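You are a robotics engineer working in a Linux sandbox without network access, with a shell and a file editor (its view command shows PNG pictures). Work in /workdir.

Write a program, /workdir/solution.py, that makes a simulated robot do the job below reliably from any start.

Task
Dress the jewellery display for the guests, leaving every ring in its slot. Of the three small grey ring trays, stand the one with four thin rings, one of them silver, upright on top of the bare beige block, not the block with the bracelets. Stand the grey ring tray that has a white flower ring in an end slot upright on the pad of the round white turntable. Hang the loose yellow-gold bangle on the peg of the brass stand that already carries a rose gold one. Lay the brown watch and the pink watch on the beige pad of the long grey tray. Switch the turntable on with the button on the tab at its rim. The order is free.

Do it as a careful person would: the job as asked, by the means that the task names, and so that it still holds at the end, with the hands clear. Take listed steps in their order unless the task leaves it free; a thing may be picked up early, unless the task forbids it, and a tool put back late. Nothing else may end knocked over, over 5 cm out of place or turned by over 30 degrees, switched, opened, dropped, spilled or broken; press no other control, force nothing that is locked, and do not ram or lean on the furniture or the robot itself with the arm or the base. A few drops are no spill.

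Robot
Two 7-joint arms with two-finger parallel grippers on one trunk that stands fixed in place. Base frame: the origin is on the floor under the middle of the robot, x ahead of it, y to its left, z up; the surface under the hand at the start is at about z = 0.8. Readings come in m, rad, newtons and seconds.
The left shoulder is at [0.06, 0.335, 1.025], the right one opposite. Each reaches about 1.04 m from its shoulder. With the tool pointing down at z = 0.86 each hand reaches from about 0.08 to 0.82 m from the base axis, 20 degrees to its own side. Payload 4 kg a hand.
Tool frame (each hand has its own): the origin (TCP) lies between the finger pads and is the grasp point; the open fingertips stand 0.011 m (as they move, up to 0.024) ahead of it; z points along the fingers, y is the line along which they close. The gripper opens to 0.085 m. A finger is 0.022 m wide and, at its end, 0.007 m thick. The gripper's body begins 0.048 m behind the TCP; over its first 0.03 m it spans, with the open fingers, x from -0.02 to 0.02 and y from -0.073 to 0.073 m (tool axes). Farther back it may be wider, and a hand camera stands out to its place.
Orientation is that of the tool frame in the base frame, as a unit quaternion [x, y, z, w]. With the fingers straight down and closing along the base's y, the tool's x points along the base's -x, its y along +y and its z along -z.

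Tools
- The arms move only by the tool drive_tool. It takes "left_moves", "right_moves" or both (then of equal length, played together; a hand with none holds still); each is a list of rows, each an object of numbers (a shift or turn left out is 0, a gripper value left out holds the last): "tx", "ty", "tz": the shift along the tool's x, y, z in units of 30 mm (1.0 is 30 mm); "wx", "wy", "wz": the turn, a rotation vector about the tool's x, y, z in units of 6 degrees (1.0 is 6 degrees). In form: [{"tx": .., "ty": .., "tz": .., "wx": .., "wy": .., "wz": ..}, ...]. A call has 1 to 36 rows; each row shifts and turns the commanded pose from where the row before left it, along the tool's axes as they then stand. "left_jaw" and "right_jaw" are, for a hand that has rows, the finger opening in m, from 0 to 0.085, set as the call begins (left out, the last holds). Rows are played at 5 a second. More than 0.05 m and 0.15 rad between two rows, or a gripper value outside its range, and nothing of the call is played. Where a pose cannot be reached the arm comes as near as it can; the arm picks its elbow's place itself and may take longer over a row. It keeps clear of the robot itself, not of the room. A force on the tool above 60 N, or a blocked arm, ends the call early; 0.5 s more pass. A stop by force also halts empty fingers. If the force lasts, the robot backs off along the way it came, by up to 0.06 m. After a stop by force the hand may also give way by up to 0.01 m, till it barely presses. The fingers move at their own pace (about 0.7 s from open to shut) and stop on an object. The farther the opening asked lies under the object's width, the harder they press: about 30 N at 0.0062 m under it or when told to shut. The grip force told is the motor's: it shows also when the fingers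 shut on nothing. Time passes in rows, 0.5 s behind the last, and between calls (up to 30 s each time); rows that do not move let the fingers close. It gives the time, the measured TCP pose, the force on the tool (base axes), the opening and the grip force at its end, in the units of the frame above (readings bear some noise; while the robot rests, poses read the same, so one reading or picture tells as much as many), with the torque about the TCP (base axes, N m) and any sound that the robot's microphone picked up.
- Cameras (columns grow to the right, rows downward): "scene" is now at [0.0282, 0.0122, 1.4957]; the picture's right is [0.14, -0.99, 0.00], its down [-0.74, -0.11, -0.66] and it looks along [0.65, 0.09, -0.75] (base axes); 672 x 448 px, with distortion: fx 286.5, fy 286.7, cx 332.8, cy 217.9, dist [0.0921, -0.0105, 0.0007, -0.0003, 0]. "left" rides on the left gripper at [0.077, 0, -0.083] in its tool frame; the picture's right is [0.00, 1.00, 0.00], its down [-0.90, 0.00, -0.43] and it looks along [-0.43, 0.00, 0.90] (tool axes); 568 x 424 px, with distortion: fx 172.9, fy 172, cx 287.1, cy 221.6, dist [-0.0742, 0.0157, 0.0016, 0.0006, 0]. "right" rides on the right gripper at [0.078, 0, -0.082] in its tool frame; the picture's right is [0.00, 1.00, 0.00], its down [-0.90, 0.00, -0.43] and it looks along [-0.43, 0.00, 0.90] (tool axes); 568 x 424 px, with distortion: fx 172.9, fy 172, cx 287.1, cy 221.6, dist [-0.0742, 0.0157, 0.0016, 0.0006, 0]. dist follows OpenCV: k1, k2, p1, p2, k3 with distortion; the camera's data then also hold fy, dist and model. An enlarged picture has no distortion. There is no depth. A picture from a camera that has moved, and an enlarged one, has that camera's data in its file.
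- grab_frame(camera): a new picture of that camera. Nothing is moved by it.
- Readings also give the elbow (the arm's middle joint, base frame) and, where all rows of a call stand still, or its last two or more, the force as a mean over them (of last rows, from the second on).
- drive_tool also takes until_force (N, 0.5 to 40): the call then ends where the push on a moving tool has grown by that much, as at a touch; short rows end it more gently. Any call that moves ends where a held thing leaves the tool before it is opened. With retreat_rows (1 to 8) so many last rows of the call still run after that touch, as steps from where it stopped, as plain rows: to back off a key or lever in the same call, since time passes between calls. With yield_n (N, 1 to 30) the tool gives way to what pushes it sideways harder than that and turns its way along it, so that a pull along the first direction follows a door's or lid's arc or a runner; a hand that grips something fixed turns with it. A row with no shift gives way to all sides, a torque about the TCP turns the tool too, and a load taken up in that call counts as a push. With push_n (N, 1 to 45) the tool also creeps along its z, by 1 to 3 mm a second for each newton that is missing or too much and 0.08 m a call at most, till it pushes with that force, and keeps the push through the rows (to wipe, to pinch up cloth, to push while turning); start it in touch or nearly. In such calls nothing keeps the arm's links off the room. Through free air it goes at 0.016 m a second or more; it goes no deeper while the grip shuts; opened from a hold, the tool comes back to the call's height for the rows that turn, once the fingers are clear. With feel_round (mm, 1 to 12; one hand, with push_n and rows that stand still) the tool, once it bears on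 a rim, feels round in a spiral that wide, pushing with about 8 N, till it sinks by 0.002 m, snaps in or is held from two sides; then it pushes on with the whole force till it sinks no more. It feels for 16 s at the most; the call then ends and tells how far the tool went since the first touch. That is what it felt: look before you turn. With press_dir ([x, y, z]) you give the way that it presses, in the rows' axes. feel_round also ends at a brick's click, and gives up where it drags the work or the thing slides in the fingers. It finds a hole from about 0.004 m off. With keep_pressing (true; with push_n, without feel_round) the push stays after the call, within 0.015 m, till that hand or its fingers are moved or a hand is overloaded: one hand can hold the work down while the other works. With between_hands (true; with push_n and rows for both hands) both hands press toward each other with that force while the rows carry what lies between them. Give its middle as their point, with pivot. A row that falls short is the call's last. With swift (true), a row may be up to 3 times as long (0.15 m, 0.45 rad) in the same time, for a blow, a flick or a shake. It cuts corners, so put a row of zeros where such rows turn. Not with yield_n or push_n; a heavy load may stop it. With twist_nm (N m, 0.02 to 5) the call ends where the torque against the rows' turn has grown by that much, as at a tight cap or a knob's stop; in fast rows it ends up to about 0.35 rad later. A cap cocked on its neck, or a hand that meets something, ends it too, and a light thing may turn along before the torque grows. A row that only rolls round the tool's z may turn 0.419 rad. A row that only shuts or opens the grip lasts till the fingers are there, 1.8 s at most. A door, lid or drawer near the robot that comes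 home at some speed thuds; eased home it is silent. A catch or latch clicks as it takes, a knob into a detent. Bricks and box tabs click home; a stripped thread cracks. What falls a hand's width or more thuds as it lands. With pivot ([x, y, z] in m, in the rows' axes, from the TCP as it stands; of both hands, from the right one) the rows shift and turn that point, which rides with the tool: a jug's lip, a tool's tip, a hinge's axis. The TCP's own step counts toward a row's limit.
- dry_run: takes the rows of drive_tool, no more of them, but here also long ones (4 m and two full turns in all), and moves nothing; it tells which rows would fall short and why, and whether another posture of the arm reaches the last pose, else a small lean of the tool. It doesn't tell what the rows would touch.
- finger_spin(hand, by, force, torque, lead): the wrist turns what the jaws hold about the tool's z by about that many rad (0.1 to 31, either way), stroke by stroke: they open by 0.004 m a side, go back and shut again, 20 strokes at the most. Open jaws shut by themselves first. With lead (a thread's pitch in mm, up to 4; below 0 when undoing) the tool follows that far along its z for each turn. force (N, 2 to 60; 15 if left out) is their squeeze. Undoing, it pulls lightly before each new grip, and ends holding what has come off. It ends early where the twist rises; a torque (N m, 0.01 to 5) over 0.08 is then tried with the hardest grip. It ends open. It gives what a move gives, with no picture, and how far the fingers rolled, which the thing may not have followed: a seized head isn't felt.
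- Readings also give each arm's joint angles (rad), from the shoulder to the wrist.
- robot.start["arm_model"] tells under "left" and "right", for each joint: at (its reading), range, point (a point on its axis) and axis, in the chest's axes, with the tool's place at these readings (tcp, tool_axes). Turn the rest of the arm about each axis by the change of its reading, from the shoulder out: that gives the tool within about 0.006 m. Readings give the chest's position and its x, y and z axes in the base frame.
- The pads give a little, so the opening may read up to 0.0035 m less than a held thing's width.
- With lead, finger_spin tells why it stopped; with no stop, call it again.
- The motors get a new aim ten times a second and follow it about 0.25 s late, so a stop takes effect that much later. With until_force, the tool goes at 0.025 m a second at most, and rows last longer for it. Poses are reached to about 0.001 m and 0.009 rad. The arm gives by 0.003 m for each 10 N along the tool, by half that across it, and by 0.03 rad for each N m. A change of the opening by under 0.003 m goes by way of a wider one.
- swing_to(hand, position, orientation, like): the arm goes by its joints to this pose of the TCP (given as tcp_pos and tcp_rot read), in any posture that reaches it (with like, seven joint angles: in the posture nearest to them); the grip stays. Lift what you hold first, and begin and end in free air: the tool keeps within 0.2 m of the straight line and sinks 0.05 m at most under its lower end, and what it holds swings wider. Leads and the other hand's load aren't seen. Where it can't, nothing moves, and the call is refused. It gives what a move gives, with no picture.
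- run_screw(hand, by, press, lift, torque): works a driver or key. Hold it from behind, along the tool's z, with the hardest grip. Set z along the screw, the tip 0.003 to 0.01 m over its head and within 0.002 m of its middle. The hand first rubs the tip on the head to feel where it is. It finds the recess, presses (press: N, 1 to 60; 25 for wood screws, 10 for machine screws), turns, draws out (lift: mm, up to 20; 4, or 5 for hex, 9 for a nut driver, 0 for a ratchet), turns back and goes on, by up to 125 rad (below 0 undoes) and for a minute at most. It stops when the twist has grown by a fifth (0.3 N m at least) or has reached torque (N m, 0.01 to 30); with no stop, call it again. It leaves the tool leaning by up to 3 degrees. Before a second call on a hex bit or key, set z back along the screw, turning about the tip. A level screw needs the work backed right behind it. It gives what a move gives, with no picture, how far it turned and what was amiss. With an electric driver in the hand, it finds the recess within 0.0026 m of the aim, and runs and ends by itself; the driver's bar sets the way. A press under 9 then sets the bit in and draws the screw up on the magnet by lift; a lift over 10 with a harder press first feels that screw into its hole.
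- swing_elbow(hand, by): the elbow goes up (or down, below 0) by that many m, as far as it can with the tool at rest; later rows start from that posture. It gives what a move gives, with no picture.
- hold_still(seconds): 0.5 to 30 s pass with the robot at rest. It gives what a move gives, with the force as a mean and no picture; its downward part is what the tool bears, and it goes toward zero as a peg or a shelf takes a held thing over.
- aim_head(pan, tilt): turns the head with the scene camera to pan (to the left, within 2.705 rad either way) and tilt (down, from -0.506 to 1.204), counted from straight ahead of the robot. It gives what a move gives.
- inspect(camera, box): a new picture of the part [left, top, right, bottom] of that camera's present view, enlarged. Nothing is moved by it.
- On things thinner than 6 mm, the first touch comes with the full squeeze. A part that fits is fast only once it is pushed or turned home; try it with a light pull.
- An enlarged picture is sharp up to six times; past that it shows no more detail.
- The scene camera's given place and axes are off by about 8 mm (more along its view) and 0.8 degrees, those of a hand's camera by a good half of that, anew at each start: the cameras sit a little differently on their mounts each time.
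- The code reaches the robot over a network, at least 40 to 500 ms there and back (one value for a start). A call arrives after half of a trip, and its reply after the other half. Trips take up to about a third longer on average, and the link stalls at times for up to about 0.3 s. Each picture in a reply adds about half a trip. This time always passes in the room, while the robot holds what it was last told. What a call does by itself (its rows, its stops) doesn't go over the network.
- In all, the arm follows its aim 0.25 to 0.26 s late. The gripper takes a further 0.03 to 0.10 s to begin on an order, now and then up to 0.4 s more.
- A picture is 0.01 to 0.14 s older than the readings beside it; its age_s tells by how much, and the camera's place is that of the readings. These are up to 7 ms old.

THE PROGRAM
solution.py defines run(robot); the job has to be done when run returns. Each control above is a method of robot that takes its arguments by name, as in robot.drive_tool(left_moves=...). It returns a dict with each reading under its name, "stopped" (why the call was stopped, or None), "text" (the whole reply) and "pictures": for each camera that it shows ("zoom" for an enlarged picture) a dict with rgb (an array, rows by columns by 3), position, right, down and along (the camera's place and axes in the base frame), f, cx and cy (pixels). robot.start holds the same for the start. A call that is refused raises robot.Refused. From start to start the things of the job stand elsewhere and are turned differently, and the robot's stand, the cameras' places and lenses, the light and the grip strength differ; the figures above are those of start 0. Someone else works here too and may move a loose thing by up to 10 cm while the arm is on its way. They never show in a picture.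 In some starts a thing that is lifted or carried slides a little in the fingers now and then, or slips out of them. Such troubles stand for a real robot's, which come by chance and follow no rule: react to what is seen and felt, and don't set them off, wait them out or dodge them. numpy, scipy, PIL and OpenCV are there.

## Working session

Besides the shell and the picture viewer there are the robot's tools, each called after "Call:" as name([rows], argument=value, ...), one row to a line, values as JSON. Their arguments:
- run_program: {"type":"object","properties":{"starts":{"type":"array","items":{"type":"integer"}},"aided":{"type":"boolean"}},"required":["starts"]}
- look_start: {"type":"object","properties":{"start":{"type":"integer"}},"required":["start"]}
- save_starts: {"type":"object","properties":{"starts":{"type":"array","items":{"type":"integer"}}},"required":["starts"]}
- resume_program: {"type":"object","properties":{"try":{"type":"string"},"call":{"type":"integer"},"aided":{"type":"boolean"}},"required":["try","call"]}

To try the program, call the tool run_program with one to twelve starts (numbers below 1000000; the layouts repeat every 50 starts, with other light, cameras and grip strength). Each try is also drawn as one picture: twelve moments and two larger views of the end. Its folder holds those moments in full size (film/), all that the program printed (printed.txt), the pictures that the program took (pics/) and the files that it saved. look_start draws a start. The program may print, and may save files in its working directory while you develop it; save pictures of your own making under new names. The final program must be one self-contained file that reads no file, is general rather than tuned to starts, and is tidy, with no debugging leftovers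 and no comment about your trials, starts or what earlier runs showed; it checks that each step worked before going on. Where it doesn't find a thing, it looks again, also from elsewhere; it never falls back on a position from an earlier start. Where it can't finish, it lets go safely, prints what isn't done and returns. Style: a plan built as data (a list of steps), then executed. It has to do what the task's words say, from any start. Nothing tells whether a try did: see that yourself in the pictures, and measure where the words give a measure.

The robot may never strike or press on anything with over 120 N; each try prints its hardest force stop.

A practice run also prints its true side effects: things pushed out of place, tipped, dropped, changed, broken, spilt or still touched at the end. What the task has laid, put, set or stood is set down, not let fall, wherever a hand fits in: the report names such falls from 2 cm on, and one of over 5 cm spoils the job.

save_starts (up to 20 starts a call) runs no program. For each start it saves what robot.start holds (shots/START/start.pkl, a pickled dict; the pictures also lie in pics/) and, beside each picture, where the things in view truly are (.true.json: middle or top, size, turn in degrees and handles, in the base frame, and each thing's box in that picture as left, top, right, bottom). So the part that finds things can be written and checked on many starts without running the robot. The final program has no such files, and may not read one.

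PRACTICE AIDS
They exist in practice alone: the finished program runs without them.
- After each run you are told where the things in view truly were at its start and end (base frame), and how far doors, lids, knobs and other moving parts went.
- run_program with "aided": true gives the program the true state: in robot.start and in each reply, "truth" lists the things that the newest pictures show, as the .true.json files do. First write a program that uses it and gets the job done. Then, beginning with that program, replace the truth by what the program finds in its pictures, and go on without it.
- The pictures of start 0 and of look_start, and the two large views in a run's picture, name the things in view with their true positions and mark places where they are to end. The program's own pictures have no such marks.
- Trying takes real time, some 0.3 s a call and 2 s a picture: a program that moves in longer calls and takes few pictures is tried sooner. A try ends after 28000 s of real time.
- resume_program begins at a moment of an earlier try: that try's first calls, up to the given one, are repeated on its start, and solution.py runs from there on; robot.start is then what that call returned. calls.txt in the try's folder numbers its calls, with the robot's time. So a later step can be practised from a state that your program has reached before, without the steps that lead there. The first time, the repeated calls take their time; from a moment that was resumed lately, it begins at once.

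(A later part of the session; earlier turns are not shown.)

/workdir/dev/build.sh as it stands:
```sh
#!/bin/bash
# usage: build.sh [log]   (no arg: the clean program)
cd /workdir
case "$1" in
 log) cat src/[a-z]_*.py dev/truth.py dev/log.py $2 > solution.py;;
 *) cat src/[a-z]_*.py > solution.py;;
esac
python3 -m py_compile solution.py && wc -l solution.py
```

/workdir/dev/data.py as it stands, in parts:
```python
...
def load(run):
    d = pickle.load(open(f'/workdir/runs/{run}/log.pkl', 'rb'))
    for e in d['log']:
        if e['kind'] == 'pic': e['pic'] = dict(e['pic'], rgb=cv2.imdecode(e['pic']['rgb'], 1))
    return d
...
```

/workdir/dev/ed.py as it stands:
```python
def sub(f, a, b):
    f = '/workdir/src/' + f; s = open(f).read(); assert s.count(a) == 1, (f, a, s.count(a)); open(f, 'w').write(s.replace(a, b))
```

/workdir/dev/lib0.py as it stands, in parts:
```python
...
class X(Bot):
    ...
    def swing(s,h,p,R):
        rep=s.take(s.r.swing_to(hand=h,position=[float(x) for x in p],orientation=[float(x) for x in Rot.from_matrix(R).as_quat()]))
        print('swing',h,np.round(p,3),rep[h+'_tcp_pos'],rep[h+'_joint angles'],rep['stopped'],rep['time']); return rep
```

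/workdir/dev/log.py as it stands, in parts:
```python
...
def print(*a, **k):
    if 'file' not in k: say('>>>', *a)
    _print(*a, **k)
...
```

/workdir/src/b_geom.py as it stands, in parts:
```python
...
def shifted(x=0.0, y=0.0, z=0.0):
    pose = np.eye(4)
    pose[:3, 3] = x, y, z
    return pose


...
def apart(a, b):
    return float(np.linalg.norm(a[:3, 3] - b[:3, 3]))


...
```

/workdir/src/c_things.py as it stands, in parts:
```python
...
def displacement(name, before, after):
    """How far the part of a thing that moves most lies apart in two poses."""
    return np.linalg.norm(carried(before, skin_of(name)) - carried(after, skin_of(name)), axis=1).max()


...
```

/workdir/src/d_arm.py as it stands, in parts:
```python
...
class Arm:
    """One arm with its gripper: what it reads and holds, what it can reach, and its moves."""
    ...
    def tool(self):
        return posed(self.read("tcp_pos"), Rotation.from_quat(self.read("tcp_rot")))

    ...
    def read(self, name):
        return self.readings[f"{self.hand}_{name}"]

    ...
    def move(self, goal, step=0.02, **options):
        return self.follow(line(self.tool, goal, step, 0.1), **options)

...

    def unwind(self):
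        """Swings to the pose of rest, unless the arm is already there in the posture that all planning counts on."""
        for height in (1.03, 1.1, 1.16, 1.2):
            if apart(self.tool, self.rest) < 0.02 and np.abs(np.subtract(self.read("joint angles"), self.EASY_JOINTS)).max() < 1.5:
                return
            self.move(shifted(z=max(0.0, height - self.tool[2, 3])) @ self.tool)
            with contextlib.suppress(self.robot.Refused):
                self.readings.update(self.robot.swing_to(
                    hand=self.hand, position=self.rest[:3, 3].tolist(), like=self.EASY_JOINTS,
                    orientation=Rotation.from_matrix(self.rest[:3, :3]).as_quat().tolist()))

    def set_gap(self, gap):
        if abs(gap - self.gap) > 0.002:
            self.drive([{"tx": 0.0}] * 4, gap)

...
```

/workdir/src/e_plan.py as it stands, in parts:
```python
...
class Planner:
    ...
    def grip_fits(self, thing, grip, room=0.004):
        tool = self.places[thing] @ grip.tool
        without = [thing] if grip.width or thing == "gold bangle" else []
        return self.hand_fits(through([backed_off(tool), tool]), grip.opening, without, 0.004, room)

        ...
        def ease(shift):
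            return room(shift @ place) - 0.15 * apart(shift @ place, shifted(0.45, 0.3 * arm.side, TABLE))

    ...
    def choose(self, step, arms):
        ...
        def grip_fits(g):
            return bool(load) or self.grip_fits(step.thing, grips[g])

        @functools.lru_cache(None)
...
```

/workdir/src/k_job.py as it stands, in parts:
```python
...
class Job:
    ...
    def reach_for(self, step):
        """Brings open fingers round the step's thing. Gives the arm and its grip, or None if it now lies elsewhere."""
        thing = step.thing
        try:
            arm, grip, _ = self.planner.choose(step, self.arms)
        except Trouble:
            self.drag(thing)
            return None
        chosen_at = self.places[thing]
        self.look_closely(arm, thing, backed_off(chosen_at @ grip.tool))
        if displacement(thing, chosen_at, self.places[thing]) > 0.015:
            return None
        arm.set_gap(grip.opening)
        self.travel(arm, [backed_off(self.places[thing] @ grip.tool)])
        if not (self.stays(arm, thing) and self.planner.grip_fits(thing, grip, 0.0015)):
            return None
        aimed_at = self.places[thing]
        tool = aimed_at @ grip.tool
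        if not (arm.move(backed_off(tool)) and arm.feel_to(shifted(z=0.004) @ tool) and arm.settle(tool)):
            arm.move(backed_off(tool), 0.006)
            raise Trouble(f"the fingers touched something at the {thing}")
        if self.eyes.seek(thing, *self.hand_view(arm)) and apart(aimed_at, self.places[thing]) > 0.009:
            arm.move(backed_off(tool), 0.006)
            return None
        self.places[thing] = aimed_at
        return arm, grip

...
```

```bash
cd /workdir; cat src/f_view.py src/h_eyes.py
```

```text
# ---------------------------------------------------------------------------------- pictures

def picked(image, pixels):
    """An image's values at pixels given as a list or a grid."""
    grid = np.atleast_3d(pixels.T).T if pixels.ndim < 3 else pixels
    values = cv2.remap(image, grid.astype(np.float32), None, cv2.INTER_LINEAR, borderMode=cv2.BORDER_REPLICATE)
    return values.reshape(*pixels.shape[:-1], -1)


def slopes_of(image, seen):
    """The slopes along the columns and the rows, and the slope below which there is only grain."""
    right, down = (cv2.Scharr(image, -1, *order, scale=1 / 32) for order in ((1, 0), (0, 1)))
    steepness = np.sqrt((right[::3, ::3] ** 2 + down[::3, ::3] ** 2).sum(-1))
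    return right, down, 0.004 + 1.5 * float(np.median(steepness[seen[::3, ::3]]))


class View:
    """A picture and its camera; the mount corrects the camera's pose as it was told."""

    def __init__(self, picture, mount):
        self.rgb = picture["rgb"]
        self.size = np.array(self.rgb.shape[1::-1])
        self.focal = np.array([picture["f"], picture.get("fy", picture["f"])])
        self.centre = np.array([picture["cx"], picture["cy"]])
        self.distortion = picture.get("dist", np.zeros(5))
        axes = np.array([picture["right"], picture["down"], picture["along"]]).T
        self.told = posed(picture["position"], Rotation.from_matrix(axes))
        self.mount = mount

    @property
    def pose(self):
        return self.told @ self.mount

    def pixels(self, points, pose=None):
        """Where points appear; far outside the picture if they lie behind or beside the camera."""
        local = carried(inverse(self.pose if pose is None else pose), points)
        depth = np.maximum(local[..., 2], 1e-3)
        x, y = np.clip(local[..., 0] / depth, -3, 3), np.clip(local[..., 1] / depth, -3, 3)
        k1, k2, p1, p2, k3 = self.distortion
        square = np.minimum(x * x + y * y, 5.0)
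        radial = 1 + square * (k1 + square * (k2 + square * k3))
        bent = np.stack([x * radial + 2 * p1 * x * y + p2 * (square + 2 * x * x),
                         y * radial + 2 * p2 * x * y + p1 * (square + 2 * y * y)], -1)
        return np.where(local[..., 2:] > 1e-3, bent * self.focal + self.centre, -1e4)

    def covers(self, pixels, border=2):
        return ((pixels >= border) & (pixels <= self.size - 1 - border)).all(-1)

    def tones(self):
        """Brightness, red against green and blue against green, as logarithms: light only shifts them."""
        mix = np.array([[0.3, 0.5, 0.2], [2, -2, 0], [0, -2, 2]], np.float32)
        return cv2.GaussianBlur(np.log(self.rgb + np.float32(16)) @ mix.T, (0, 0), 0.8)

    def slopes(self):
        return slopes_of(self.tones, self.rgb.any(-1))

    def sample(self, points):
        return picked(self.tones, self.pixels(points))


def stitched(pictures):
    """One picture from enlarged pictures that a camera took from one pose."""
    focal = float(np.median([picture["f"] for picture in pictures]))
    corners = np.concatenate([(np.array([(0, 0), picture["rgb"].shape[1::-1]]) - (picture["cx"], picture["cy"]))
                              * focal / picture["f"] for picture in pictures])
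    centre, size = -corners.min(0), np.ptp(corners, axis=0).astype(int).tolist()
    total, weight = 0, 1e-6
    for picture in pictures:
        scale = focal / picture["f"]
        warp = np.column_stack([scale * np.eye(2), centre - scale * np.array([picture["cx"], picture["cy"]])])
        inside = ndimage.distance_transform_cdt(np.pad(np.ones(picture["rgb"].shape[:2]), 1))[1:-1, 1:-1] - 1
        share = cv2.warpAffine(np.minimum(inside, 20).astype(np.float32), warp, size)[..., None]
        total = total + share * cv2.warpAffine(picture["rgb"], warp, size, flags=cv2.INTER_CUBIC, borderMode=cv2.BORDER_REPLICATE)
        weight = weight + share
    return dict(pictures[0], rgb=np.rint(total / weight).astype(np.uint8), f=focal, cx=centre[0], cy=centre[1])


def unhidden(eye, points, screens, margin=0.0015):
    """Which points no screen hides from the eye; a screen is a pose and the solids in its frame."""
    free = np.ones(len(points), bool)
    for pose, solids in screens:
        local_eye, local = carried(inverse(pose), eye[None])[0], carried(inverse(pose), points)
        for solid in solids:
            free &= ~solid.hides(local_eye, local, margin)
    return free


def along_sight(pose, eye, height):
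    """The pose, moved along the eye's line of sight to this height."""
    return shifted(*(eye - pose[:3, 3]) * (height - pose[2, 3]) / (eye[2] - pose[2, 3])) @ pose


class Cameras:
    """Takes pictures, and knows what a hand's camera would see from a pose."""

    def __init__(self, robot, arms):
        self.robot, self.arms = robot, {arm.hand: arm for arm in arms}
        self.mounts = {name: np.eye(4) for name in robot.start["pictures"]}
        self.wide = {name: View(picture, np.eye(4)) for name, picture in robot.start["pictures"].items()}
        self.on_tool = {arm.hand: inverse(arm.tool) @ self.wide[arm.hand].told for arm in arms}

    def pose(self, camera, tool=None):
        if camera == "scene":
            return self.wide[camera].told @ self.mounts[camera]
        return (self.arms[camera].tool if tool is None else tool) @ self.on_tool[camera] @ self.mounts[camera]

    def take(self, camera):
        self.wide[camera] = View(self.robot.grab_frame(camera=camera)["pictures"][camera], self.mounts[camera])
        return self.wide[camera]

    def enlarged(self, camera, points):
        """An enlarged picture that holds the points, as far as the camera's view does."""
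        wide = self.wide[camera]
        pixels = np.clip(wide.pixels(points, self.pose(camera)), 0, wide.size)
        half = wide.size / 2 * np.clip((np.ptp(pixels, axis=0) / wide.size).max(), 1 / 6, 0.9)
        middle = np.clip((pixels.min(0) + pixels.max(0)) / 2, half, wide.size - half)
        box = [int(edge) for edge in (*(middle - half), *(middle + half))]
        return self.robot.inspect(camera=camera, box=box)["pictures"]["zoom"]

    def zoom(self, camera, points):
        return View(self.enlarged(camera, points), self.mounts[camera])

    def panorama(self):
        """The head camera's view of the whole table, enlarged piece by piece."""
        tiles = itertools.product(((0.17, 0.6), (0.58, 1.15)), ((0.64, 0.17), (0.23, -0.23), (-0.17, -0.64)))
        pictures = [self.enlarged("scene", np.array(list(itertools.product(x, y, [TABLE])))) for x, y in tiles]
        return View(stitched(pictures), self.mounts["scene"])

    def in_sight(self, camera, tool, points, screens):
        pose = self.pose(camera, tool)
        wide = self.wide[camera]
        return wide.covers(wide.pixels(points, pose), 30) & unhidden(pose[:3, 3], points, screens)


# ------------------------------------------------------------------------ finding the things

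Colour = namedtuple("Colour", "warmth tint spread")
GREY_TRAYS = ("thin ring tray", "flower ring tray", "third ring tray")
COLOURS = {
    "turntable": Colour(0, 0, 0.2),
    "pink watch": Colour(0.53, 0.97, 0.25),
    "brown watch": Colour(0.82, 0.06, 0.25),
    "bare block": Colour(0.3, -0.02, 0.1),
    "brass stand": Colour(0.82, -0.22, 0.25),
    "long tray": Colour(0.67, -0.07, 0.15),
    "gold bangle": Colour(0.97, -0.13, 0.17),
    "green ring tray": Colour(0.06, -0.18, 0.09),
    "pink ring tray": Colour(0.27, 0.22, 0.09),
    **dict.fromkeys(GREY_TRAYS, Colour(0.24, 0.0, 0.09)),
    "bracelet block": Colour(0.36, -0.08, 0.07),
    "plinth": Colour(0.1, 0.05, 0.12),
}
SWATCHES = {
    "turntable": np.concatenate([oval((0.0645, 0.0645), 0.034), oval((0.008, 0.011), 0, 24) + BUTTON]),
    "watch": np.array(list(itertools.product((-0.08, -0.06, -0.04, 0.04, 0.06, 0.08), (-0.003, 0.003), [0.004]))),
    "bare block": oval((0.033, 0.033), 0.052),
    "brass stand": oval((0.04, 0.04), 0.008),
    "long tray": oval((0.08, 0.008), 0.031),
    "gold bangle": oval((0.031, 0.026), 0.003),
    "ring tray": np.array(list(itertools.product(np.linspace(-0.04, 0.04, 6), (-0.0175, 0.0175), [0.021]))),
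    "bracelet block": oval((0.04, 0.04), 0.052),
    "plinth": oval((0.058, 0.04), 0.015),
}
WORKTOP = ((0.15, -0.66), (1.01, 0.62))
PORTABLE = ("watch", "gold bangle", "ring tray")


class Eyes:
    """Finds the things in the pictures and keeps their places."""

    def __init__(self, cameras, places):
        self.cameras, self.places = cameras, places
        self.white = np.zeros(3)

    def others(self, name):
        return [(place, SOLIDS[kind_of(other)]) for other, place in self.places.items() if other != name]

    def hues(self, name, view, pose):
        """The warmth and the tint of points on the thing."""
        _, red, blue = (view.sample(carried(pose, SWATCHES[kind_of(name)])) - self.white).T
        return red - blue, red + blue

    def miscolour(self, name, view, pose):
        """For points on the thing: how far their colour is from the thing's, in spreads."""
        (warmth, tint), own = self.hues(name, view, pose), COLOURS[name]
        return np.hypot((warmth - own.warmth) / 2.2, tint - own.tint) / own.spread

    def rating(self, name, view, screens, score, pose):
        """How likely a match is this thing, by outline and colour. It cannot lie within another, and the bangle is hollow."""
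        outline = MODELS[kind_of(name)].outline
        share = len(in_picture(view, pose, outline, screens)[0]) / len(outline)
        core = carried(pose, skin_of(name) * (0.9, 0.8, 0.6) + (0, 0, 0.003))
        if share < 0.25 or clearance(core, self.places, [name]) < -0.002:
            return 0.0
        doubt = 0.04 * np.median(self.miscolour(name, view, pose)) ** 2 + 3 * max(0.0, np.hypot(*pose[:2, 3]) - 0.98)
        if name == "gold bangle":
            within, around = (view.sample(carried(pose, oval(np.add(BANGLE_RADII, step), 0))) for step in (-0.0155, 0.0135))
            doubt += 1.5 * max(0.0, np.median(np.linalg.norm(within - around, axis=1)) - 0.18)
        return score / max(share, 0.45) ** 0.7 - doubt

    def refined(self, name, views, pose):
        """Fits all of a thing's edges. A round thing's yaw is sought all round, and stays as it was in doubt."""
        shape, known = MODELS[kind_of(name)], self.places.get(name)
        views = [(view, screens + self.others(name)) for view, screens in views]
        starts = [(0.0, pose @ turned("z", turn)) for turn in shape.turns]
        if len(starts) > 1 and known is not None and apart(pose, known) < 0.01:
            starts.append((0.03, pose @ turned("z", heading(known) - heading(pose))))

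        def merit(bonus, start):
            found = fit(views, shape.edges, start, sliding(0.004, 8), 1)
            off = np.minimum(self.miscolour(name, views[0][0], found.pose), 2).mean()
            return found._replace(score=bonus + found.score * found.count / len(shape.edges) / len(views) - 0.15 * off)

        best = max(itertools.starmap(merit, starts), key=lambda found: found.score)
        return fit(views[:1], shape.edges, pose @ turned("z", heading(best.pose) - heading(pose)), sliding(0.004, 5))

    def take_stock(self, views):
        """Finds every thing anew in the first view, and checks it in all. The grey trays are not yet told apart."""
        self.places.clear()
        for kind, names in itertools.groupby(COLOURS, kind_of):
            names, matches = list(names), search(*views[0], MODELS[kind], *WORKTOP, TABLE)
            ratings = np.array([[self.rating(name, *views[0], *match) for match in matches] for name in names]).clip(0)
            for column in np.nonzero(ratings.max(0) > 0.2)[0]:
                ratings[:, column] += fit(views, MODELS[kind].edges, matches[column][1], sliding(0.005, 4), 2).score
            gains = (ratings + [[0.2 * (name in GREY_TRAYS)] for name in names]) * (ratings > 0.5)
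            for row, column in zip(*optimize.linear_sum_assignment(-gains)):
                if gains[row, column]:
                    self.places[names[row]] = self.refined(names[row], views, matches[column][1]).pose
            if kind == "turntable" and kind in self.places:
                self.white = np.median(views[0][0].sample(carried(self.places[kind], SWATCHES[kind][:48])), 0)

    def calibrate(self, views):
        """Corrects the cameras' mounts until their views, each with its screens, agree on where the things are."""
        mounts, names = self.cameras.mounts, [name for name in self.places if name != "gold bangle"]
        spread = np.array([[0.008, 0.008, 0.014] + [0.013] * 3 if camera == "scene" else
                           [0.004, 0.004, 0.007] + [0.008] * 3 for camera in mounts])
        first = np.array([self.places[name] for name in names])
        middles = np.array([[[0, 0, MODELS[kind_of(name)].outline[:, 2].mean()]] for name in names])
        unknowns = np.zeros(spread.size + 2 * len(names))

        def unpacked(values):
            poses = first.copy()
            poses[:, :2, 3] += 0.01 * values[spread.size:].reshape(-1, 2)
            return dict(zip(mounts, map(twisted, values[:spread.size].reshape(-1, 6) * spread))), poses

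        def errors(values, sightings):
            trial, poses = unpacked(values)
            points = carried(poses, middles)[:, 0]
            misses = np.concatenate([(view.pixels(points[seen], view.told @ trial[camera]) - pixels) * weights
                                     for camera, view, seen, pixels, weights in sightings])
            squares = (misses ** 2).sum(1, keepdims=True) / 2 + 1e-9
            return np.concatenate([(misses * np.sqrt(np.log1p(squares) / squares)).ravel(),
                                   values[:spread.size], 0.01 * values[spread.size:]])

        for span in (0.035, 0.008, 0.004):
            sightings = []
            for camera, view, screens in views:
                edges = [MODELS[kind_of(name)].edges for name in names]
                fits = [fit([(view, screens)], shape, self.places[name], sliding(span, 3)) for name, shape in zip(names, edges)]
                seen = [i for i, found in enumerate(fits) if found.score > 0.1 and found.count > 0.5 * len(edges[i])]
                points = carried(np.array([found.pose for found in fits]), middles)[seen, 0]
                grain = np.linalg.norm(points - view.pose[:3, 3], axis=1, keepdims=True) / view.focal[0]
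                sightings.append((camera, view, seen, view.pixels(points), grain / (0.0004 + 0.25 * grain)))
            unknowns = optimize.least_squares(errors, unknowns, args=(sightings,), max_nfev=60).x
            trial, poses = unpacked(unknowns)
            self.places.update(zip(names, poses))
            for camera, mount in mounts.items():
                mount[:] = trial[camera]

    def clutter(self, view):
        """Points over what else may stand on the table: all but the known things and the areas seen to be wide and plain."""
        grid = level_grid((min(place[0, 3] for place in self.places.values()), -0.95), (1.1, 0.95), TABLE, 0.003)
        pixels = view.pixels(grid)
        tones = picked(cv2.GaussianBlur(view.tones, (0, 0), 1.5), pixels)
        seen = view.covers(pixels) & picked(view.rgb, pixels).any(-1)
        right, down, grain = slopes_of(tones, seen)
        unknown = unhidden(view.pose[:3, 3], grid.reshape(-1, 3), self.others(None), 0.012).reshape(seen.shape)
        plain = np.sqrt((right ** 2 + down ** 2).sum(-1)) < 1.5 * grain
        areas, _ = ndimage.label(ndimage.binary_opening(plain & seen, disc(1)))
        free = (areas > 0) & (np.bincount(areas.ravel())[areas] > 2000)
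        taken = ndimage.binary_opening(~free & unknown, disc(5))
        return grid[::3, ::3][taken[::3, ::3]] + (0, 0, 0.06)

    def rings(self, name, view, screens):
        """What a view shows of a tray's rings: the white flower in an end slot, and thin rings with a silver one."""
        pose = fit([(view, screens)], MODELS["ring tray"].edges, self.places[name], sliding(0.006, 3)).pose
        grid = level_grid((-0.045, -0.018), (0.045, 0.018), 0.028, 0.0005)
        tray = np.median(view.sample(carried(pose, SWATCHES["ring tray"])), 0)
        light, red, blue = np.moveaxis(view.sample(carried(pose, grid)) - tray, -1, 0)
        along, slots = np.abs(grid[..., 0]), np.abs(grid[..., 1]) < 0.014
        white = ndimage.percentile_filter(light - red + blue, 20, footprint=disc(5))
        silver = np.minimum(blue - red - 0.03, light + 0.1).clip(0)
        gold = (np.hypot(red, blue) - 0.08).clip(0)
        return np.array([4 * white[slots & (along > 0.023) & (along < 0.041)].max(),
                         150 * silver[slots & (along < 0.0213)].mean() - 15 * gold[slots].mean()])

    def name_trays(self, rings):
        """Gives the grey trays their right names, from what was seen of the rings of each."""
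        flower = max(rings, key=lambda name: rings[name][0])
        thin, *third = sorted((name for name in rings if name != flower), key=lambda name: -rings[name][1])
        places = [self.places.pop(name) for name in (thin, flower, *third)]
        self.places.update(zip(GREY_TRAYS, places))

    def resting(self, name, pose, eye):
        """The pose in which a thing that is seen at this one would rest on whatever lies under it."""
        skin, level = skin_of(name), turned("z", heading(pose))
        feet = 0.95 * skin[skin[:, 2] < 1e-4]
        for _ in range(3):
            points, ground = carried(shifted(*pose[:3, 3]) @ level, feet), np.full(len(feet), TABLE)
            for place, solids in self.others(name):
                local = carried(inverse(place), points)
                for solid in solids:
                    if solid.top < 0.06:
                        local[:, 2] = solid.top
                        ground = np.where(solid.distance(local) < 1e-6, np.maximum(ground, place[2, 3] + solid.top), ground)
            plane = np.column_stack([np.ones(len(feet)), feet[:, :2]])
            z, pitch, roll = optimize.linprog([1, 0, 0], -plane, -ground, bounds=[(None, None), (-1, 1), (-1, 1)]).x
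            pose = (along_sight(shifted(*pose[:3, 3]) @ level, eye, z)
                    @ turned("y", -math.degrees(math.atan(pitch))) @ turned("x", math.degrees(math.atan(roll))))
        return pose

    def on_peg(self, view, screens):
        """Fits of the gold bangle as it would hang on the peg, unless the view has it in line with the rose gold one."""
        peg = self.places["brass stand"] @ shifted(z=PEG_HEIGHT)
        if abs(unit((inverse(peg) @ view.pose)[:3, 3])[0]) > 0.87 or not view.covers(view.pixels(peg[None, :3, 3])).all():
            return
        band = loop((0.031, 0.026), BANGLE_HEIGHT / 2, (0.0014, 0.0014, 0.0027))
        freedoms = np.diag([0.004, 0.004, 0.005, 0.3, 0.3, 0.4])
        for x, swing, roll in itertools.product(np.arange(0.002, PEG_TIP, 0.008), (0, 25, -25), (0, 60, 120)):
            pose = peg @ shifted(x, 0, -0.024) @ turned("z", swing) @ turned("y", 90) @ turned("z", roll) @ shifted(z=-0.003)
            for chosen in ([0, 1, 2], [2, 3, 4], [0, 1, 5]):
                found = fit([(view, screens)], band, pose, freedoms[chosen], 2)
                pose = found.pose
            is_yellow = np.median(self.hues("gold bangle", view, pose)[1]) < -0.07
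            if found.score > 0.16 and found.count > 40 and is_yellow and -0.005 < (inverse(peg) @ pose)[0, 3] < PEG_TIP:
                yield found

    def is_double(self, name, pose, eye):
        """Whether the eye has this pose in line with another thing of the same kind, and so sees only that one."""
        middle = shifted(z=MODELS[kind_of(name)].outline[:, 2].mean())
        offsets = (inverse(place @ middle) @ along_sight(pose @ middle, eye, (place @ middle)[2, 3])
                   for other, place in self.places.items() if other != name and kind_of(other) == kind_of(name))
        return any(abs(offset[0, 3]) < 0.03 and abs(offset[1, 3]) < 0.012 and abs(offset[0, 0]) > 0.96 for offset in offsets)

    def candidates(self, name, view, screens, low, high):
        """Fits of the thing between two corners: on the table and, if it can be carried, on other things."""
        portable, eye = kind_of(name) in PORTABLE, view.pose[:3, 3]
        for floor in (0, 0.017, 0.034, 0.052) if portable else (0,):
            for score, pose in search(view, screens, MODELS[kind_of(name)], low, high, TABLE + floor, 6):
                rating = self.rating(name, view, screens, score, pose)
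                if rating > 0.33 and not self.is_double(name, pose, eye):
                    rest = self.resting(name, pose, eye) if portable else pose
                    if abs(rest[2, 3] - pose[2, 3]) < 0.016:
                        found = self.refined(name, [(view, screens)], rest)
                        if rating + found.score > 0.6 and (found.score > 0.15 or name == "gold bangle"):
                            yield found
        if name == "gold bangle" and "brass stand" in self.places:
            yield from self.on_peg(view, screens)

    def seek(self, name, view, screens, reach=0.13):
        """Looks for a thing where it was and within this reach, and notes its place. False if it is not seen."""
        shape, known = MODELS[kind_of(name)], self.places.get(name)
        low, high = WORKTOP
        fits = []
        if known is not None:
            middle = np.clip(known[:2, 3], low, high)
            low, high = np.maximum(low, middle - reach), np.minimum(high, middle + reach)
            found = fit([(view, screens + self.others(name))], shape.edges, known, sliding(0.005, 4))
            if known[2, 2] > 0.8 and found.score > 0.15:
                fits.append((0.04, found))
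        fits += [(0.0, found) for found in self.candidates(name, view, screens, low, high)]
        fits = [(bonus, found) for bonus, found in fits if found.count > 0.12 * len(shape.edges)]

        def evidence(bonus, found):
            doubt = 0.02 * min(np.median(self.miscolour(name, view, found.pose)), 3.5) ** 2
            return bonus - doubt + (found.score - 0.1) * found.count / len(shape.edges)

        if fits:
            pose = max(fits, key=lambda entry: evidence(*entry))[1].pose
            if known is not None and len(shape.turns) == 1:
                pose = pose @ turned("z", shape.period * round((heading(known) - heading(pose)) / shape.period))
            self.places[name] = pose
        return bool(fits)

    def spin(self, before, after):
        """How much more the turntable's pad has changed between two views than the table round it."""
        def change(radii):
            points = carried(self.places["turntable"], np.concatenate([oval((r, r), TOP["turntable"], 120) for r in radii]))
            difference = (after.sample(points) - before.sample(points))[after.covers(after.pixels(points)), 0]
            return np.abs(difference - np.median(difference)).mean()

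        return change(np.linspace(0.02, 0.055, 8)) / (change(np.linspace(0.085, 0.12, 8)) + 1e-4)
```

```bash
cd /workdir; sed -n '/stand thin ring tray True/,/stand flower ring tray True/p' runs/025_start25/trace.txt | head -40 | cut -c1-200; cat dev/data.py; grep -nE "^ *(20[4-9]|210)\b" runs/025_start25/calls.txt | cut -c1-400
```

```text
 378.9 == step stand thin ring tray True call 196 real 732
 378.9 seek turntable scene pic 57 ok [0.8 0.4 0.5] 1
 378.9 seek flower ring tray scene pic 58 ok [ 2.8  0.4 -0. ] -0
 378.9 choose flower ring tray right g2 w0 lean 0/0
 389.9 seek flower ring tray right pic 59 ok [ 2.4 -0.9 -0. ] 0
 393.9 seek flower ring tray right pic 60 ok [ 2.4 -0.3 -0. ] -0
 398.9 stop call 207 right 3.0 [0.5653, 0.0887, 0.8341] [-0.4, 0.4, 1.1] 0.0615 stopped in row 12 (right hand): the force on the tool changed by as much as was 
 401.2 >>> Trouble with 'stand the flower ring tray': the fingers touched something at the flower ring tray.
 409.9 seek turntable scene pic 61 ok [0.9 0.3 0.5] 1
 409.9 seek flower ring tray scene pic 62 ok [ 2.8  0.5 -0. ] -0
 409.9 choose flower ring tray right g2 w0 lean 0/0
 420.5 seek flower ring tray right pic 63 ok [ 2.4 -0.4 -0. ] 0
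 424.6 seek flower ring tray right pic 64 ok [ 2.2 -0.4 -0. ] 0
 432.4 seek flower ring tray right pic 65 ok [ 2.1 -0.7 -0. ] -0
 439.4 squeezed 44.4/45 f19 fz0.5 low 3.1
 440.9 picked 0.0444 call 231
 440.9 choose flower ring tray right g2 w0 lean 0/0
 450.7 seek turntable right pic 66 ok [ 1.1 -0.3  0.5] 1
 450.7 choose flower ring tray right g2 w0 lean 0/0
 462.7 let go call 240
 469.7 seek flower ring tray scene pic 67 ok [2.8 0.1 0. ] 0
 469.7 == step stand flower ring tray True call 244 real 914
 469.7 == step stand thin ring tray True call 252 real 944
 469.7 seek turntable scene pic 76 ok [0.8 0.3 0.5] 1
 469.7 seek flower ring tray scene pic 77 ok [2.9 0.1 0. ] 0
 469.7 == step stand flower ring tray True call 254 real 950
"""Loads the sources and the logs for offline work."""
import glob, pickle, sys, os
sys.path.insert(0, '/workdir/dev')
def source(pattern='[a-j]'):
    G = {}
    for f in sorted(glob.glob(f'/workdir/src/{pattern}_*.py')) + ['/workdir/dev/truth.py']:
        exec(compile(open(f).read(), f, 'exec'), G)
    return G
import cv2, numpy as np
def load(run):
    d = pickle.load(open(f'/workdir/runs/{run}/log.pkl', 'rb'))
    for e in d['log']:
        if e['kind'] == 'pic': e['pic'] = dict(e['pic'], rgb=cv2.imdecode(e['pic']['rgb'], 1))
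    return d
def runs(): return sorted(p.split('/')[-2] for p in glob.glob('/workdir/runs/*/log.pkl'))
204:204 393.9 s drive_tool
205:205 394.1 s grab_frame
206:206 395.6 s drive_tool
207:207 398.9 s drive_tool
208:208 401.2 s drive_tool
209:209 402.4 s dry_run
210:210 408.2 s drive_tool
```

```bash
cd /workdir; sed -n '/lay pink watch True/,/hang gold bangle True/p' runs/025_start20/trace.txt | cut -c1-330 | head -70
```

```text
 259.8 == step lay pink watch True call 129 real 498
 259.8 seek brass stand scene pic 41 ok [-1.1  0.4  0.5] 2
 259.8 seek gold bangle scene pic 42 ok [-1.9  0.4  0.5] -0
 259.8 choose gold bangle right g17 w0 lean 40/50
 274.6 seek gold bangle right pic 43 ok [-0.8  0.1  0.5] 2
 274.6 seek gold bangle right pic 44 ok [-1.4  0.1  0.5] 1
 281.8 seek gold bangle right pic 45 ok [-0.8 -0.1  0.5] -0
 281.8 seek gold bangle right pic 46 ok [-1.4 -0.2  0.5] -0
 289.2 seek gold bangle right pic 47 ok [-1.2 -0.2  0.5] -0
 292.9 stop call 147 right 1.5 [0.4488, -0.3622, 0.8196] [1.1, 0.7, 1.7] 0.0693 stopped in row 6 (right hand): the force on the tool changed by as much as was a
 297.5 squeezed 64.7/65 f33 fz3.3 low 0.2
 298.9 picked 0.0647 call 152
 298.9 choose gold bangle right g17 w0 lean 40/50
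 298.9 dry right hand would fall short: row 35, 36 (row 35: joint 1 at its end (1 is at the shoulder); short by 0.01 m and 0.052 rad; another posture of the arm reaches the last pose)
 307.8 seek brass stand right pic 48 ok [0.5 1.3 0.5] 2
 307.8 choose gold bangle right g17 w0 lean 40/50
 307.8 dry right hand would fall short: row 2, 3 (row 2: joint 1 at its end (1 is at the shoulder); short by 0.011 m and 0.017 rad; another posture of the arm reaches the last pose)
 307.8 >>> Trouble with 'hang the gold bangle': the right arm has no clear route.
 322.0 let go call 162
 328.4 seek brass stand scene pic 49 ok [-1.3  0.3  0.5] 3
 328.4 seek gold bangle scene pic 50 ok [-2.   0.8  0.5] -1
 328.4 choose gold bangle right g17 w15 lean 40/40
 339.5 seek gold bangle right pic 51 ok [-0.5  0.6  0.5] -0
 339.5 seek gold bangle right pic 52 ok [-1.5  0.4  0.5] 0
 346.0 seek gold bangle right pic 53 ok [-0.8  0.8  0.5] -1
 346.0 seek gold bangle right pic 54 ok [-1.5  0.5  0.5] 0
 352.2 seek gold bangle right pic 55 ok [-1.   0.3  0.5] -2
 356.5 stop call 182 right 1.5 [0.4472, -0.3625, 0.8198] [0.1, -0.5, 0.5] 0.0693 stopped in row 7 (right hand): the force on the tool changed by as much as was a
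 360.9 squeezed 64.5/65 f33 fz3.0 low 0.3
 362.3 picked 0.0645 call 187
 362.3 choose gold bangle right g17 w15 lean 40/40
 362.3 dry right hand would fall short: row 35, 36 (row 35: joint 1 at its end (1 is at the shoulder); short by 0.005 m and 0.035 rad; another posture of the arm reaches the last pose)
 371.4 seek brass stand right pic 56 ok [0.7 1.1 0.5] 2
 371.4 choose gold bangle right g17 w15 lean 40/40
 371.4 dry right hand would fall short: row 2, 3 (row 2: joint 1 at its end (1 is at the shoulder); short by 0.013 m and 0.0 rad; another posture of the arm reaches the last pose)
 371.4 >>> Trouble with 'hang the gold bangle': the right arm has no clear route.
 383.9 let go call 197
 390.4 seek brass stand scene pic 57 ok [-1.   0.3  0.5] 3
 390.4 seek gold bangle scene pic 58 ok [-0.8  1.1  0.5] 11
 390.4 choose gold bangle right g17 w0 lean 40/50
 402.4 seek gold bangle right pic 59 ok [-1.   0.3  0.5] -4
 402.4 seek gold bangle right pic 60 ok [-1.5  0.6  0.5] -0
 408.6 seek gold bangle right pic 61 ok [-1.2  0.8  0.5] 2
 408.6 seek gold bangle right pic 62 ok [-1.5  0.7  0.5] 0
 415.8 seek gold bangle right pic 63 ok [-1.3  0.7  0.5] 1
 420.0 stop call 218 right 1.5 [0.4479, -0.3628, 0.8197] [0.0, -0.6, 0.1] 0.0691 stopped in row 7 (right hand): the force on the tool changed by as much as was a
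 424.7 squeezed 64.5/65 f33 fz4.1 low 0.1
 426.1 picked 0.0645 call 223
 426.1 choose gold bangle right g17 w0 lean 40/50
 426.1 dry right hand would fall short: row 35, 36 (row 35: joint 1 at its end (1 is at the shoulder); short by 0.018 m and 0.087 rad; another posture of the arm reaches the last pose)
 434.2 seek brass stand right pic 64 ok [-0.1  1.7  0.5] 0
 434.2 choose gold bangle right g17 w0 lean 40/50
 434.2 dry right hand would fall short: row 2, 3 (row 2: joint 1 at its end (1 is at the shoulder); short by 0.011 m and 0.017 rad; another posture of the arm reaches the last pose)
 434.2 >>> Trouble with 'hang the gold bangle': the right arm has no clear route.
 448.0 let go call 233
 455.2 seek brass stand scene pic 65 ok [-1.3  0.3  0.5] 3
 455.2 seek gold bangle scene pic 66 ok [-1.4  0.8  0.5] 0
 455.2 choose gold bangle right g17 w22 lean 40/50
 469.8 seek gold bangle right pic 67 ok [-0.2  0.4  0.5] 1
 469.8 seek gold bangle right pic 68 ok [-0.9  0.8  0.5] -0
 473.8 seek gold bangle right pic 69 ok [-0.4  0.5  0.5] 1
 473.8 seek gold bangle right pic 70 ok [-0.8  0.8  0.5] 0
 481.1 seek gold bangle right pic 71 ok [-0.6  0.7  0.5] -0
 484.7 stop call 254 right 1.5 [0.4477, -0.3616, 0.8198] [1.1, -0.1, 1.4] 0.0693 stopped in row 6 (right hand): the force on the tool changed by as much as was a
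 489.1 squeezed 64.0/65 f33 fz2.7 low 0.2
 490.5 picked 0.064 call 259
 490.5 choose gold bangle right g17 w22 lean 40/50
 490.5 dry right hand would fall short: row 35, 36 (row 35: joint 1 at its end (1 is at the shoulder); short by 0.016 m and 0.087 rad; another posture of the arm reaches the last pose)
 490.5 dry right hand would fall short: row 19, 20, 21, 22, 23, 24, 25 (row 19: joint 1, 6 at its end (1 is at the shoulder); short by 0.02 m and 0.035 rad; another posture of the arm reaches the last pose)
 490.5 dry right hand would fall short: row 16, 17, 18, 19, 20, 21, 22, 23, 24 (row 16: joint 1 at its end (1 is at the shoulder); short by 0.01 m and 0.07 rad; another posture of the arm reaches the last pose)
```

```bash
cd /workdir; export OMP_NUM_THREADS=1 OPENBLAS_NUM_THREADS=1; cat > dev/n25.py <<'EOF'
from data import *
d = load('025_start20')
pics = [e for e in d['log'] if e['kind'] == 'pic']
np.set_printoptions(precision=3, suppress=True, linewidth=200)
for i in [41,43,45,47,48,49,55,56,63,64,71,72,73,74,75,76,77,78,79,80]:
    s = pics[i]['state']; print(i, s['time'], pics[i]['camera'], np.array(s['right_tcp_pos']), np.array(s['right_tcp_rot']), np.array(s['right_joint angles']))
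for k,v in d['start']['arm_model']['right'].items(): print(k, np.array(v))
print(d['start']['chest position'], d['start']['chest axes'])
d = load('025_start25')
pics = [e for e in d['log'] if e['kind'] == 'pic']
for i in [59,60,63,64,65]:
    s = pics[i]['state']; print(i, s['time'], pics[i]['camera'], np.array(s['right_tcp_pos']), np.array(s['right_tcp_rot']), s['right_finger_gap'])
for t in pics[65]['all'].values():
    if 'tray' in t['name'] and 'ring' in t['name']: print(t)
im = np.hstack([pics[60]['pic']['rgb'], pics[65]['pic']['rgb']])
cv2.imwrite('view/a.png', cv2.resize(im[...,::-1], None, fx=1.5, fy=1.5))
EOF
cd dev; python3 n25.py 2>&1 | cut -c1-260; ls /workdir/dev/view 2>/dev/null
```

```text
41 259.8 scene [ 0.33  -0.581  1.13 ] [1.    0.003 0.    0.   ] [-1.134  0.155 -0.459  1.436  0.068  1.566  0.684]
43 274.6 right [ 0.438 -0.341  0.889] [ 0.796 -0.499  0.29   0.182] [-1.785 -1.037 -1.628  2.159 -0.695  0.634 -0.686]
45 281.8 right [ 0.438 -0.343  0.864] [ 0.802 -0.49   0.291  0.179] [-1.817 -1.045 -1.714  2.194 -0.759  0.541 -0.649]
47 289.2 right [ 0.448 -0.362  0.822] [ 0.796 -0.499  0.29   0.182] [-1.95  -1.072 -1.874  2.208 -0.881  0.4   -0.588]
48 307.8 right [ 0.392 -0.558  0.962] [-0.48   0.875  0.031  0.062] [-3.049 -0.672 -1.752  1.745 -0.778  1.426 -0.675]
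49 328.4 scene [ 0.33  -0.582  1.128] [ 1.     0.001  0.001 -0.002] [-0.99   0.145 -0.279  1.443  0.037  1.56   0.714]
55 352.2 right [ 0.447 -0.363  0.823] [ 0.798 -0.496  0.292  0.18 ] [-1.96  -1.042 -1.908  2.22  -0.838  0.358 -0.625]
56 371.4 right [ 0.393 -0.559  0.964] [-0.484  0.873  0.033  0.06 ] [-3.06  -0.668 -1.768  1.731 -0.768  1.431 -0.679]
63 415.8 right [ 0.447 -0.363  0.823] [ 0.761 -0.55   0.278  0.201] [-1.946 -1.155 -1.805  2.126 -0.806  0.574 -0.771]
64 434.2 right [ 0.394 -0.559  0.962] [-0.48   0.875  0.036  0.06 ] [-3.06  -0.682 -1.759  1.728 -0.778  1.44  -0.679]
71 481.1 right [ 0.448 -0.361  0.822] [ 0.754 -0.559  0.278  0.203] [-1.934 -1.197 -1.77   2.112 -0.843  0.623 -0.766]
72 513.2 scene [ 0.33  -0.58   1.131] [ 1.    -0.001 -0.003  0.002] [-1.22   0.166 -0.581  1.433  0.096  1.571  0.644]
73 513.2 scene [ 0.33  -0.58   1.131] [ 1.    -0.001 -0.003  0.002] [-1.22   0.166 -0.581  1.433  0.096  1.571  0.644]
74 526.2 right [ 0.445 -0.356  0.896] [ 0.792 -0.586  0.141  0.102] [ 0.047  0.374 -0.204  2.032  0.599  0.815 -1.944]
75 526.2 right [ 0.445 -0.356  0.896] [ 0.792 -0.586  0.141  0.102] [ 0.047  0.374 -0.204  2.032  0.599  0.815 -1.944]
76 530.1 right [ 0.445 -0.356  0.869] [ 0.794 -0.582  0.141  0.101] [ 0.072  0.424 -0.175  2.072  0.654  0.731 -2.005]
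77 530.1 right [ 0.445 -0.356  0.869] [ 0.794 -0.582  0.141  0.101] [ 0.072  0.424 -0.175  2.072  0.654  0.731 -2.005]
78 536.4 right [ 0.449 -0.368  0.822] [ 0.798 -0.578  0.139  0.1  ] [ 0.094  0.529 -0.099  2.112  0.756  0.588 -2.087]
79 555.8 right [ 0.371 -0.597  0.96 ] [-0.475  0.847  0.117  0.21 ] [-1.297  0.504 -0.396  1.655 -0.279  1.216 -1.066]
80 579.3 scene [ 0.331 -0.58   1.13 ] [ 1.    -0.001  0.     0.   ] [-1.499  0.236 -0.97   1.428  0.194  1.581  0.543]
at [-0.665  0.609 -1.442  1.435  0.604  1.608  2.418]
range [[-3.054  3.054]
 [-2.199  2.199]
 [-3.054  3.054]
 [ 0.035  2.531]
 [-3.054  3.054]
 [-2.042  2.042]
 [-3.054  3.054]]
point [[ 0.06  -0.33  -0.128]
 [ 0.057 -0.334  0.   ]
 [ 0.147 -0.413  0.172]
 [ 0.239 -0.484  0.349]
 [ 0.391 -0.342  0.36 ]
 [ 0.471 -0.272  0.364]
 [ 0.471 -0.272  0.197]]
axis [[ 0.     0.     1.   ]
 [ 0.617  0.787  0.   ]
 [-0.45   0.353 -0.82 ]
 [-0.561  0.603  0.567]
 [-0.75  -0.661 -0.038]
 [-0.661  0.75  -0.   ]
 [-0.001 -0.     1.   ]]
slides [False False False False False False False]
tcp [ 0.471 -0.272  0.055]
tool_axes [[-1.     0.001 -0.001]
 [ 0.001  1.     0.   ]
 [ 0.001  0.    -1.   ]]
[0.0002, 0.0001, 1.0247] [[1.0, -0.0002, 0.0], [0.0002, 1.0, 0.0], [0.0, 0.0, 1.0]]
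59 389.9 right [0.568 0.094 0.903] [ 1.     0.017 -0.002 -0.002] 0.0851
60 393.9 right [0.567 0.09  0.877] [1.    0.02  0.003 0.002] 0.0611
63 420.5 right [0.568 0.09  0.901] [1.    0.013 0.    0.001] 0.0851
64 424.6 right [0.566 0.09  0.876] [ 1.     0.021 -0.001  0.   ] 0.0614
65 432.4 right [0.568 0.091 0.825] [ 1.     0.016 -0.001  0.   ] 0.0614
{'name': 'knot ring tray', 'centre': [0.34, 0.13, 0.863], 'size': [0.045, 0.098, 0.021], 'yaw': 53.0, 'tilt': 0, 'foot_top_z': [0.852, 0.873]}
{'name': 'shell ring tray', 'centre': [0.564, 0.091, 0.811], 'size': [0.045, 0.098, 0.021], 'yaw': -88.0, 'tilt': 0, 'foot_top_z': [0.801, 0.822]}
{'name': 'wreath ring tray', 'centre': [0.545, 0.025, 0.811], 'size': [0.045, 0.098, 0.021], 'yaw': -91.0, 'tilt': 0, 'foot_top_z': [0.801, 0.822]}
```

```bash
cd /workdir/dev; export OMP_NUM_THREADS=1 OPENBLAS_NUM_THREADS=1; sed -i "s#'view/a.png'#'/workdir/view/a.png'#" n25.py; python3 n25.py >/dev/null; cat > n26.py <<'EOF'
import pickle, glob, numpy as np
for f in sorted(glob.glob('/workdir/runs/*/log.pkl')):
    run = f.split('/')[-2]
    if run < '010': continue
    try: d = pickle.load(open(f, 'rb'))
    except Exception as e: continue
    out = []
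    for e in d['log']:
        if e['kind'] == 'pic' and e['camera'] != 'scene' and e['camera'] + '_joint angles' in e['state']:
            q = e['state'][e['camera'] + '_joint angles']
            if q[1] < 0 and e['state'][e['camera'] + '_tcp_pos'][2] < 1.0: out.append((round(e['state']['time']), e['camera'][0], round(q[0], 1), round(q[1], 1)))
    tr = open(f.replace('log.pkl', 'trace.txt')).read()
    if out or 'joint 1' in tr: print(run, 'dry j1:', tr.count('joint 1'), 'noroute', tr.count('no clear route'), sorted(set(out))[:9])
EOF
python3 n26.py | cut -c1-260; ls /workdir/runs/0[12]*/log.pkl | wc -l
```

```text
017_start19 dry j1: 0 noroute 0 [(508, 'r', 0.1, -0.0)]
025_start20 dry j1: 11 noroute 4 [(275, 'r', -1.8, -1.0), (282, 'r', -1.8, -1.0), (289, 'r', -1.9, -1.1), (308, 'r', -3.0, -0.7), (340, 'r', -1.8, -1.0), (346, 'r', -1.8, -1.0), (352, 'r', -2.0, -1.0), (371, 'r', -3.1, -0.7), (402, 'r', -1.8, -1.0)]
35
```

View /workdir/view/a.png

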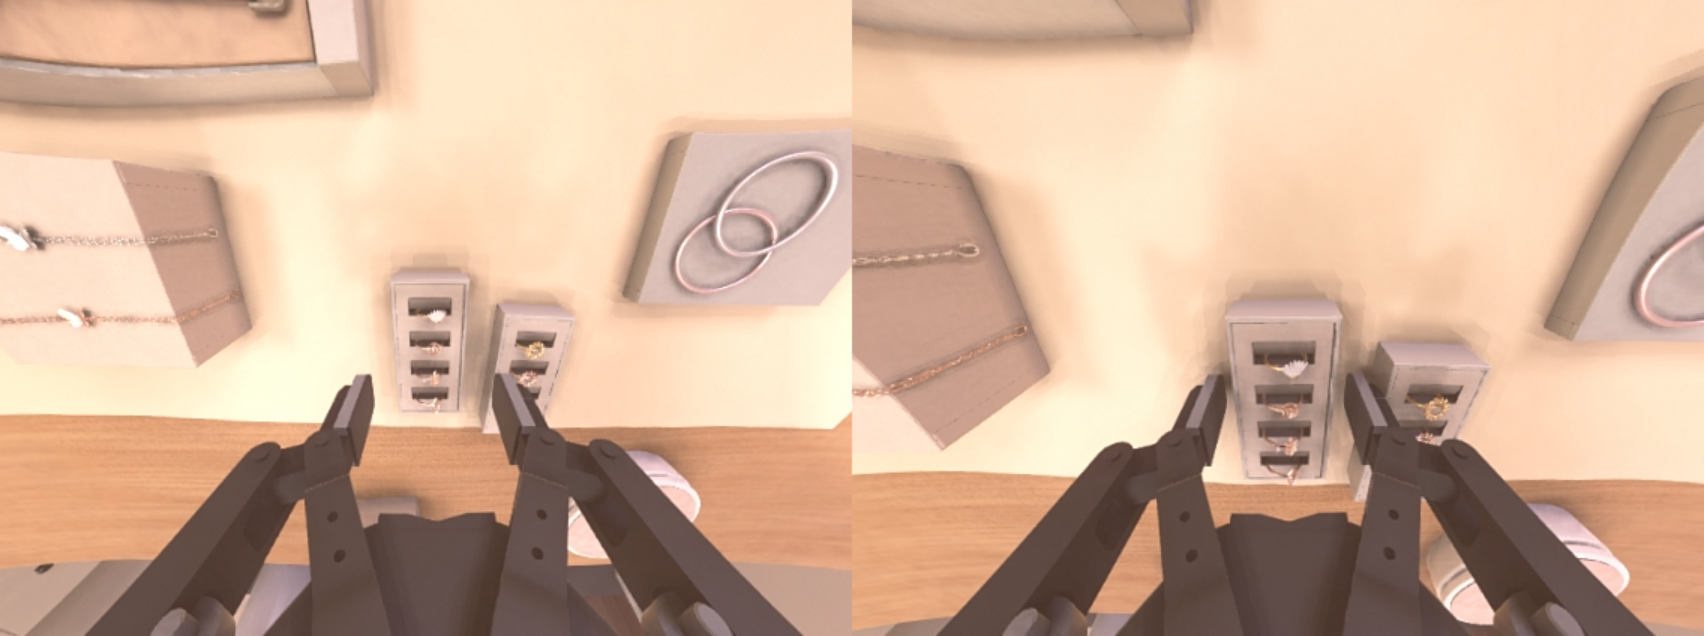

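```bash
cd /workdir/dev; cp -r ../src ../old/src_v4; python3 - <<'EOF'
from ed import sub
sub('d_arm.py', '''    def unwind(self):
        """Swings to the pose of rest, unless the arm is already there in the posture that all planning counts on."""
        for height in (1.03, 1.1, 1.16, 1.2):
            if apart(self.tool, self.rest) < 0.02 and np.abs(np.subtract(self.read("joint angles"), self.EASY_JOINTS)).max() < 1.5:
                return
            self.move(shifted(z=max(0.0, height - self.tool[2, 3])) @ self.tool)
            with contextlib.suppress(self.robot.Refused):
                self.readings.update(self.robot.swing_to(
                    hand=self.hand, position=self.rest[:3, 3].tolist(), like=self.EASY_JOINTS,
                    orientation=Rotation.from_matrix(self.rest[:3, :3]).as_quat().tolist()))
''', '''    def swing(self, goal):
        """Rises into free air and swings to a high pose, in the posture that all planning counts on."""
        for height in (1.03, 1.1, 1.16, 1.2):
            self.move(shifted(z=max(0.0, height - self.tool[2, 3])) @ self.tool)
            with contextlib.suppress(self.robot.Refused):
                self.readings.update(self.robot.swing_to(
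                    hand=self.hand, position=goal[:3, 3].tolist(), like=self.EASY_JOINTS,
                    orientation=Rotation.from_matrix(goal[:3, :3]).as_quat().tolist()))
                return

    def unwind(self):
        """Swings to the pose of rest, unless the arm is there already with its joints at ease."""
        if apart(self.tool, self.rest) > 0.02 or np.abs(np.subtract(self.read("joint angles"), self.EASY_JOINTS)).max() > 1.5:
            self.swing(self.rest)

    def is_folded_back(self):
        """Whether the shoulder has tipped over backward, which brings its first joint near the end of its range."""
        return self.read("joint angles")[1] < -0.3
''')
sub('k_job.py', '''        if displacement(thing, chosen_at, self.places[thing]) > 0.015:
            return None
        arm.set_gap(grip.opening)
''', '''        if displacement(thing, chosen_at, self.places[thing]) > 0.015:
            return None
        if arm.is_folded_back():
            arm.swing(shifted(z=1.1 - arm.tool[2, 3]) @ arm.tool)
        arm.set_gap(grip.opening)
''')
sub('e_plan.py', '''            return bool(load) or self.grip_fits(step.thing, grips[g])
''', '''            return bool(load) or self.grip_fits(step.thing, grips[g], max(0.004, grips[g].opening - grips[g].width - 0.009))
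''')
EOF
cd ..; dev/build.sh log
```

```text
1772 solution.py
```

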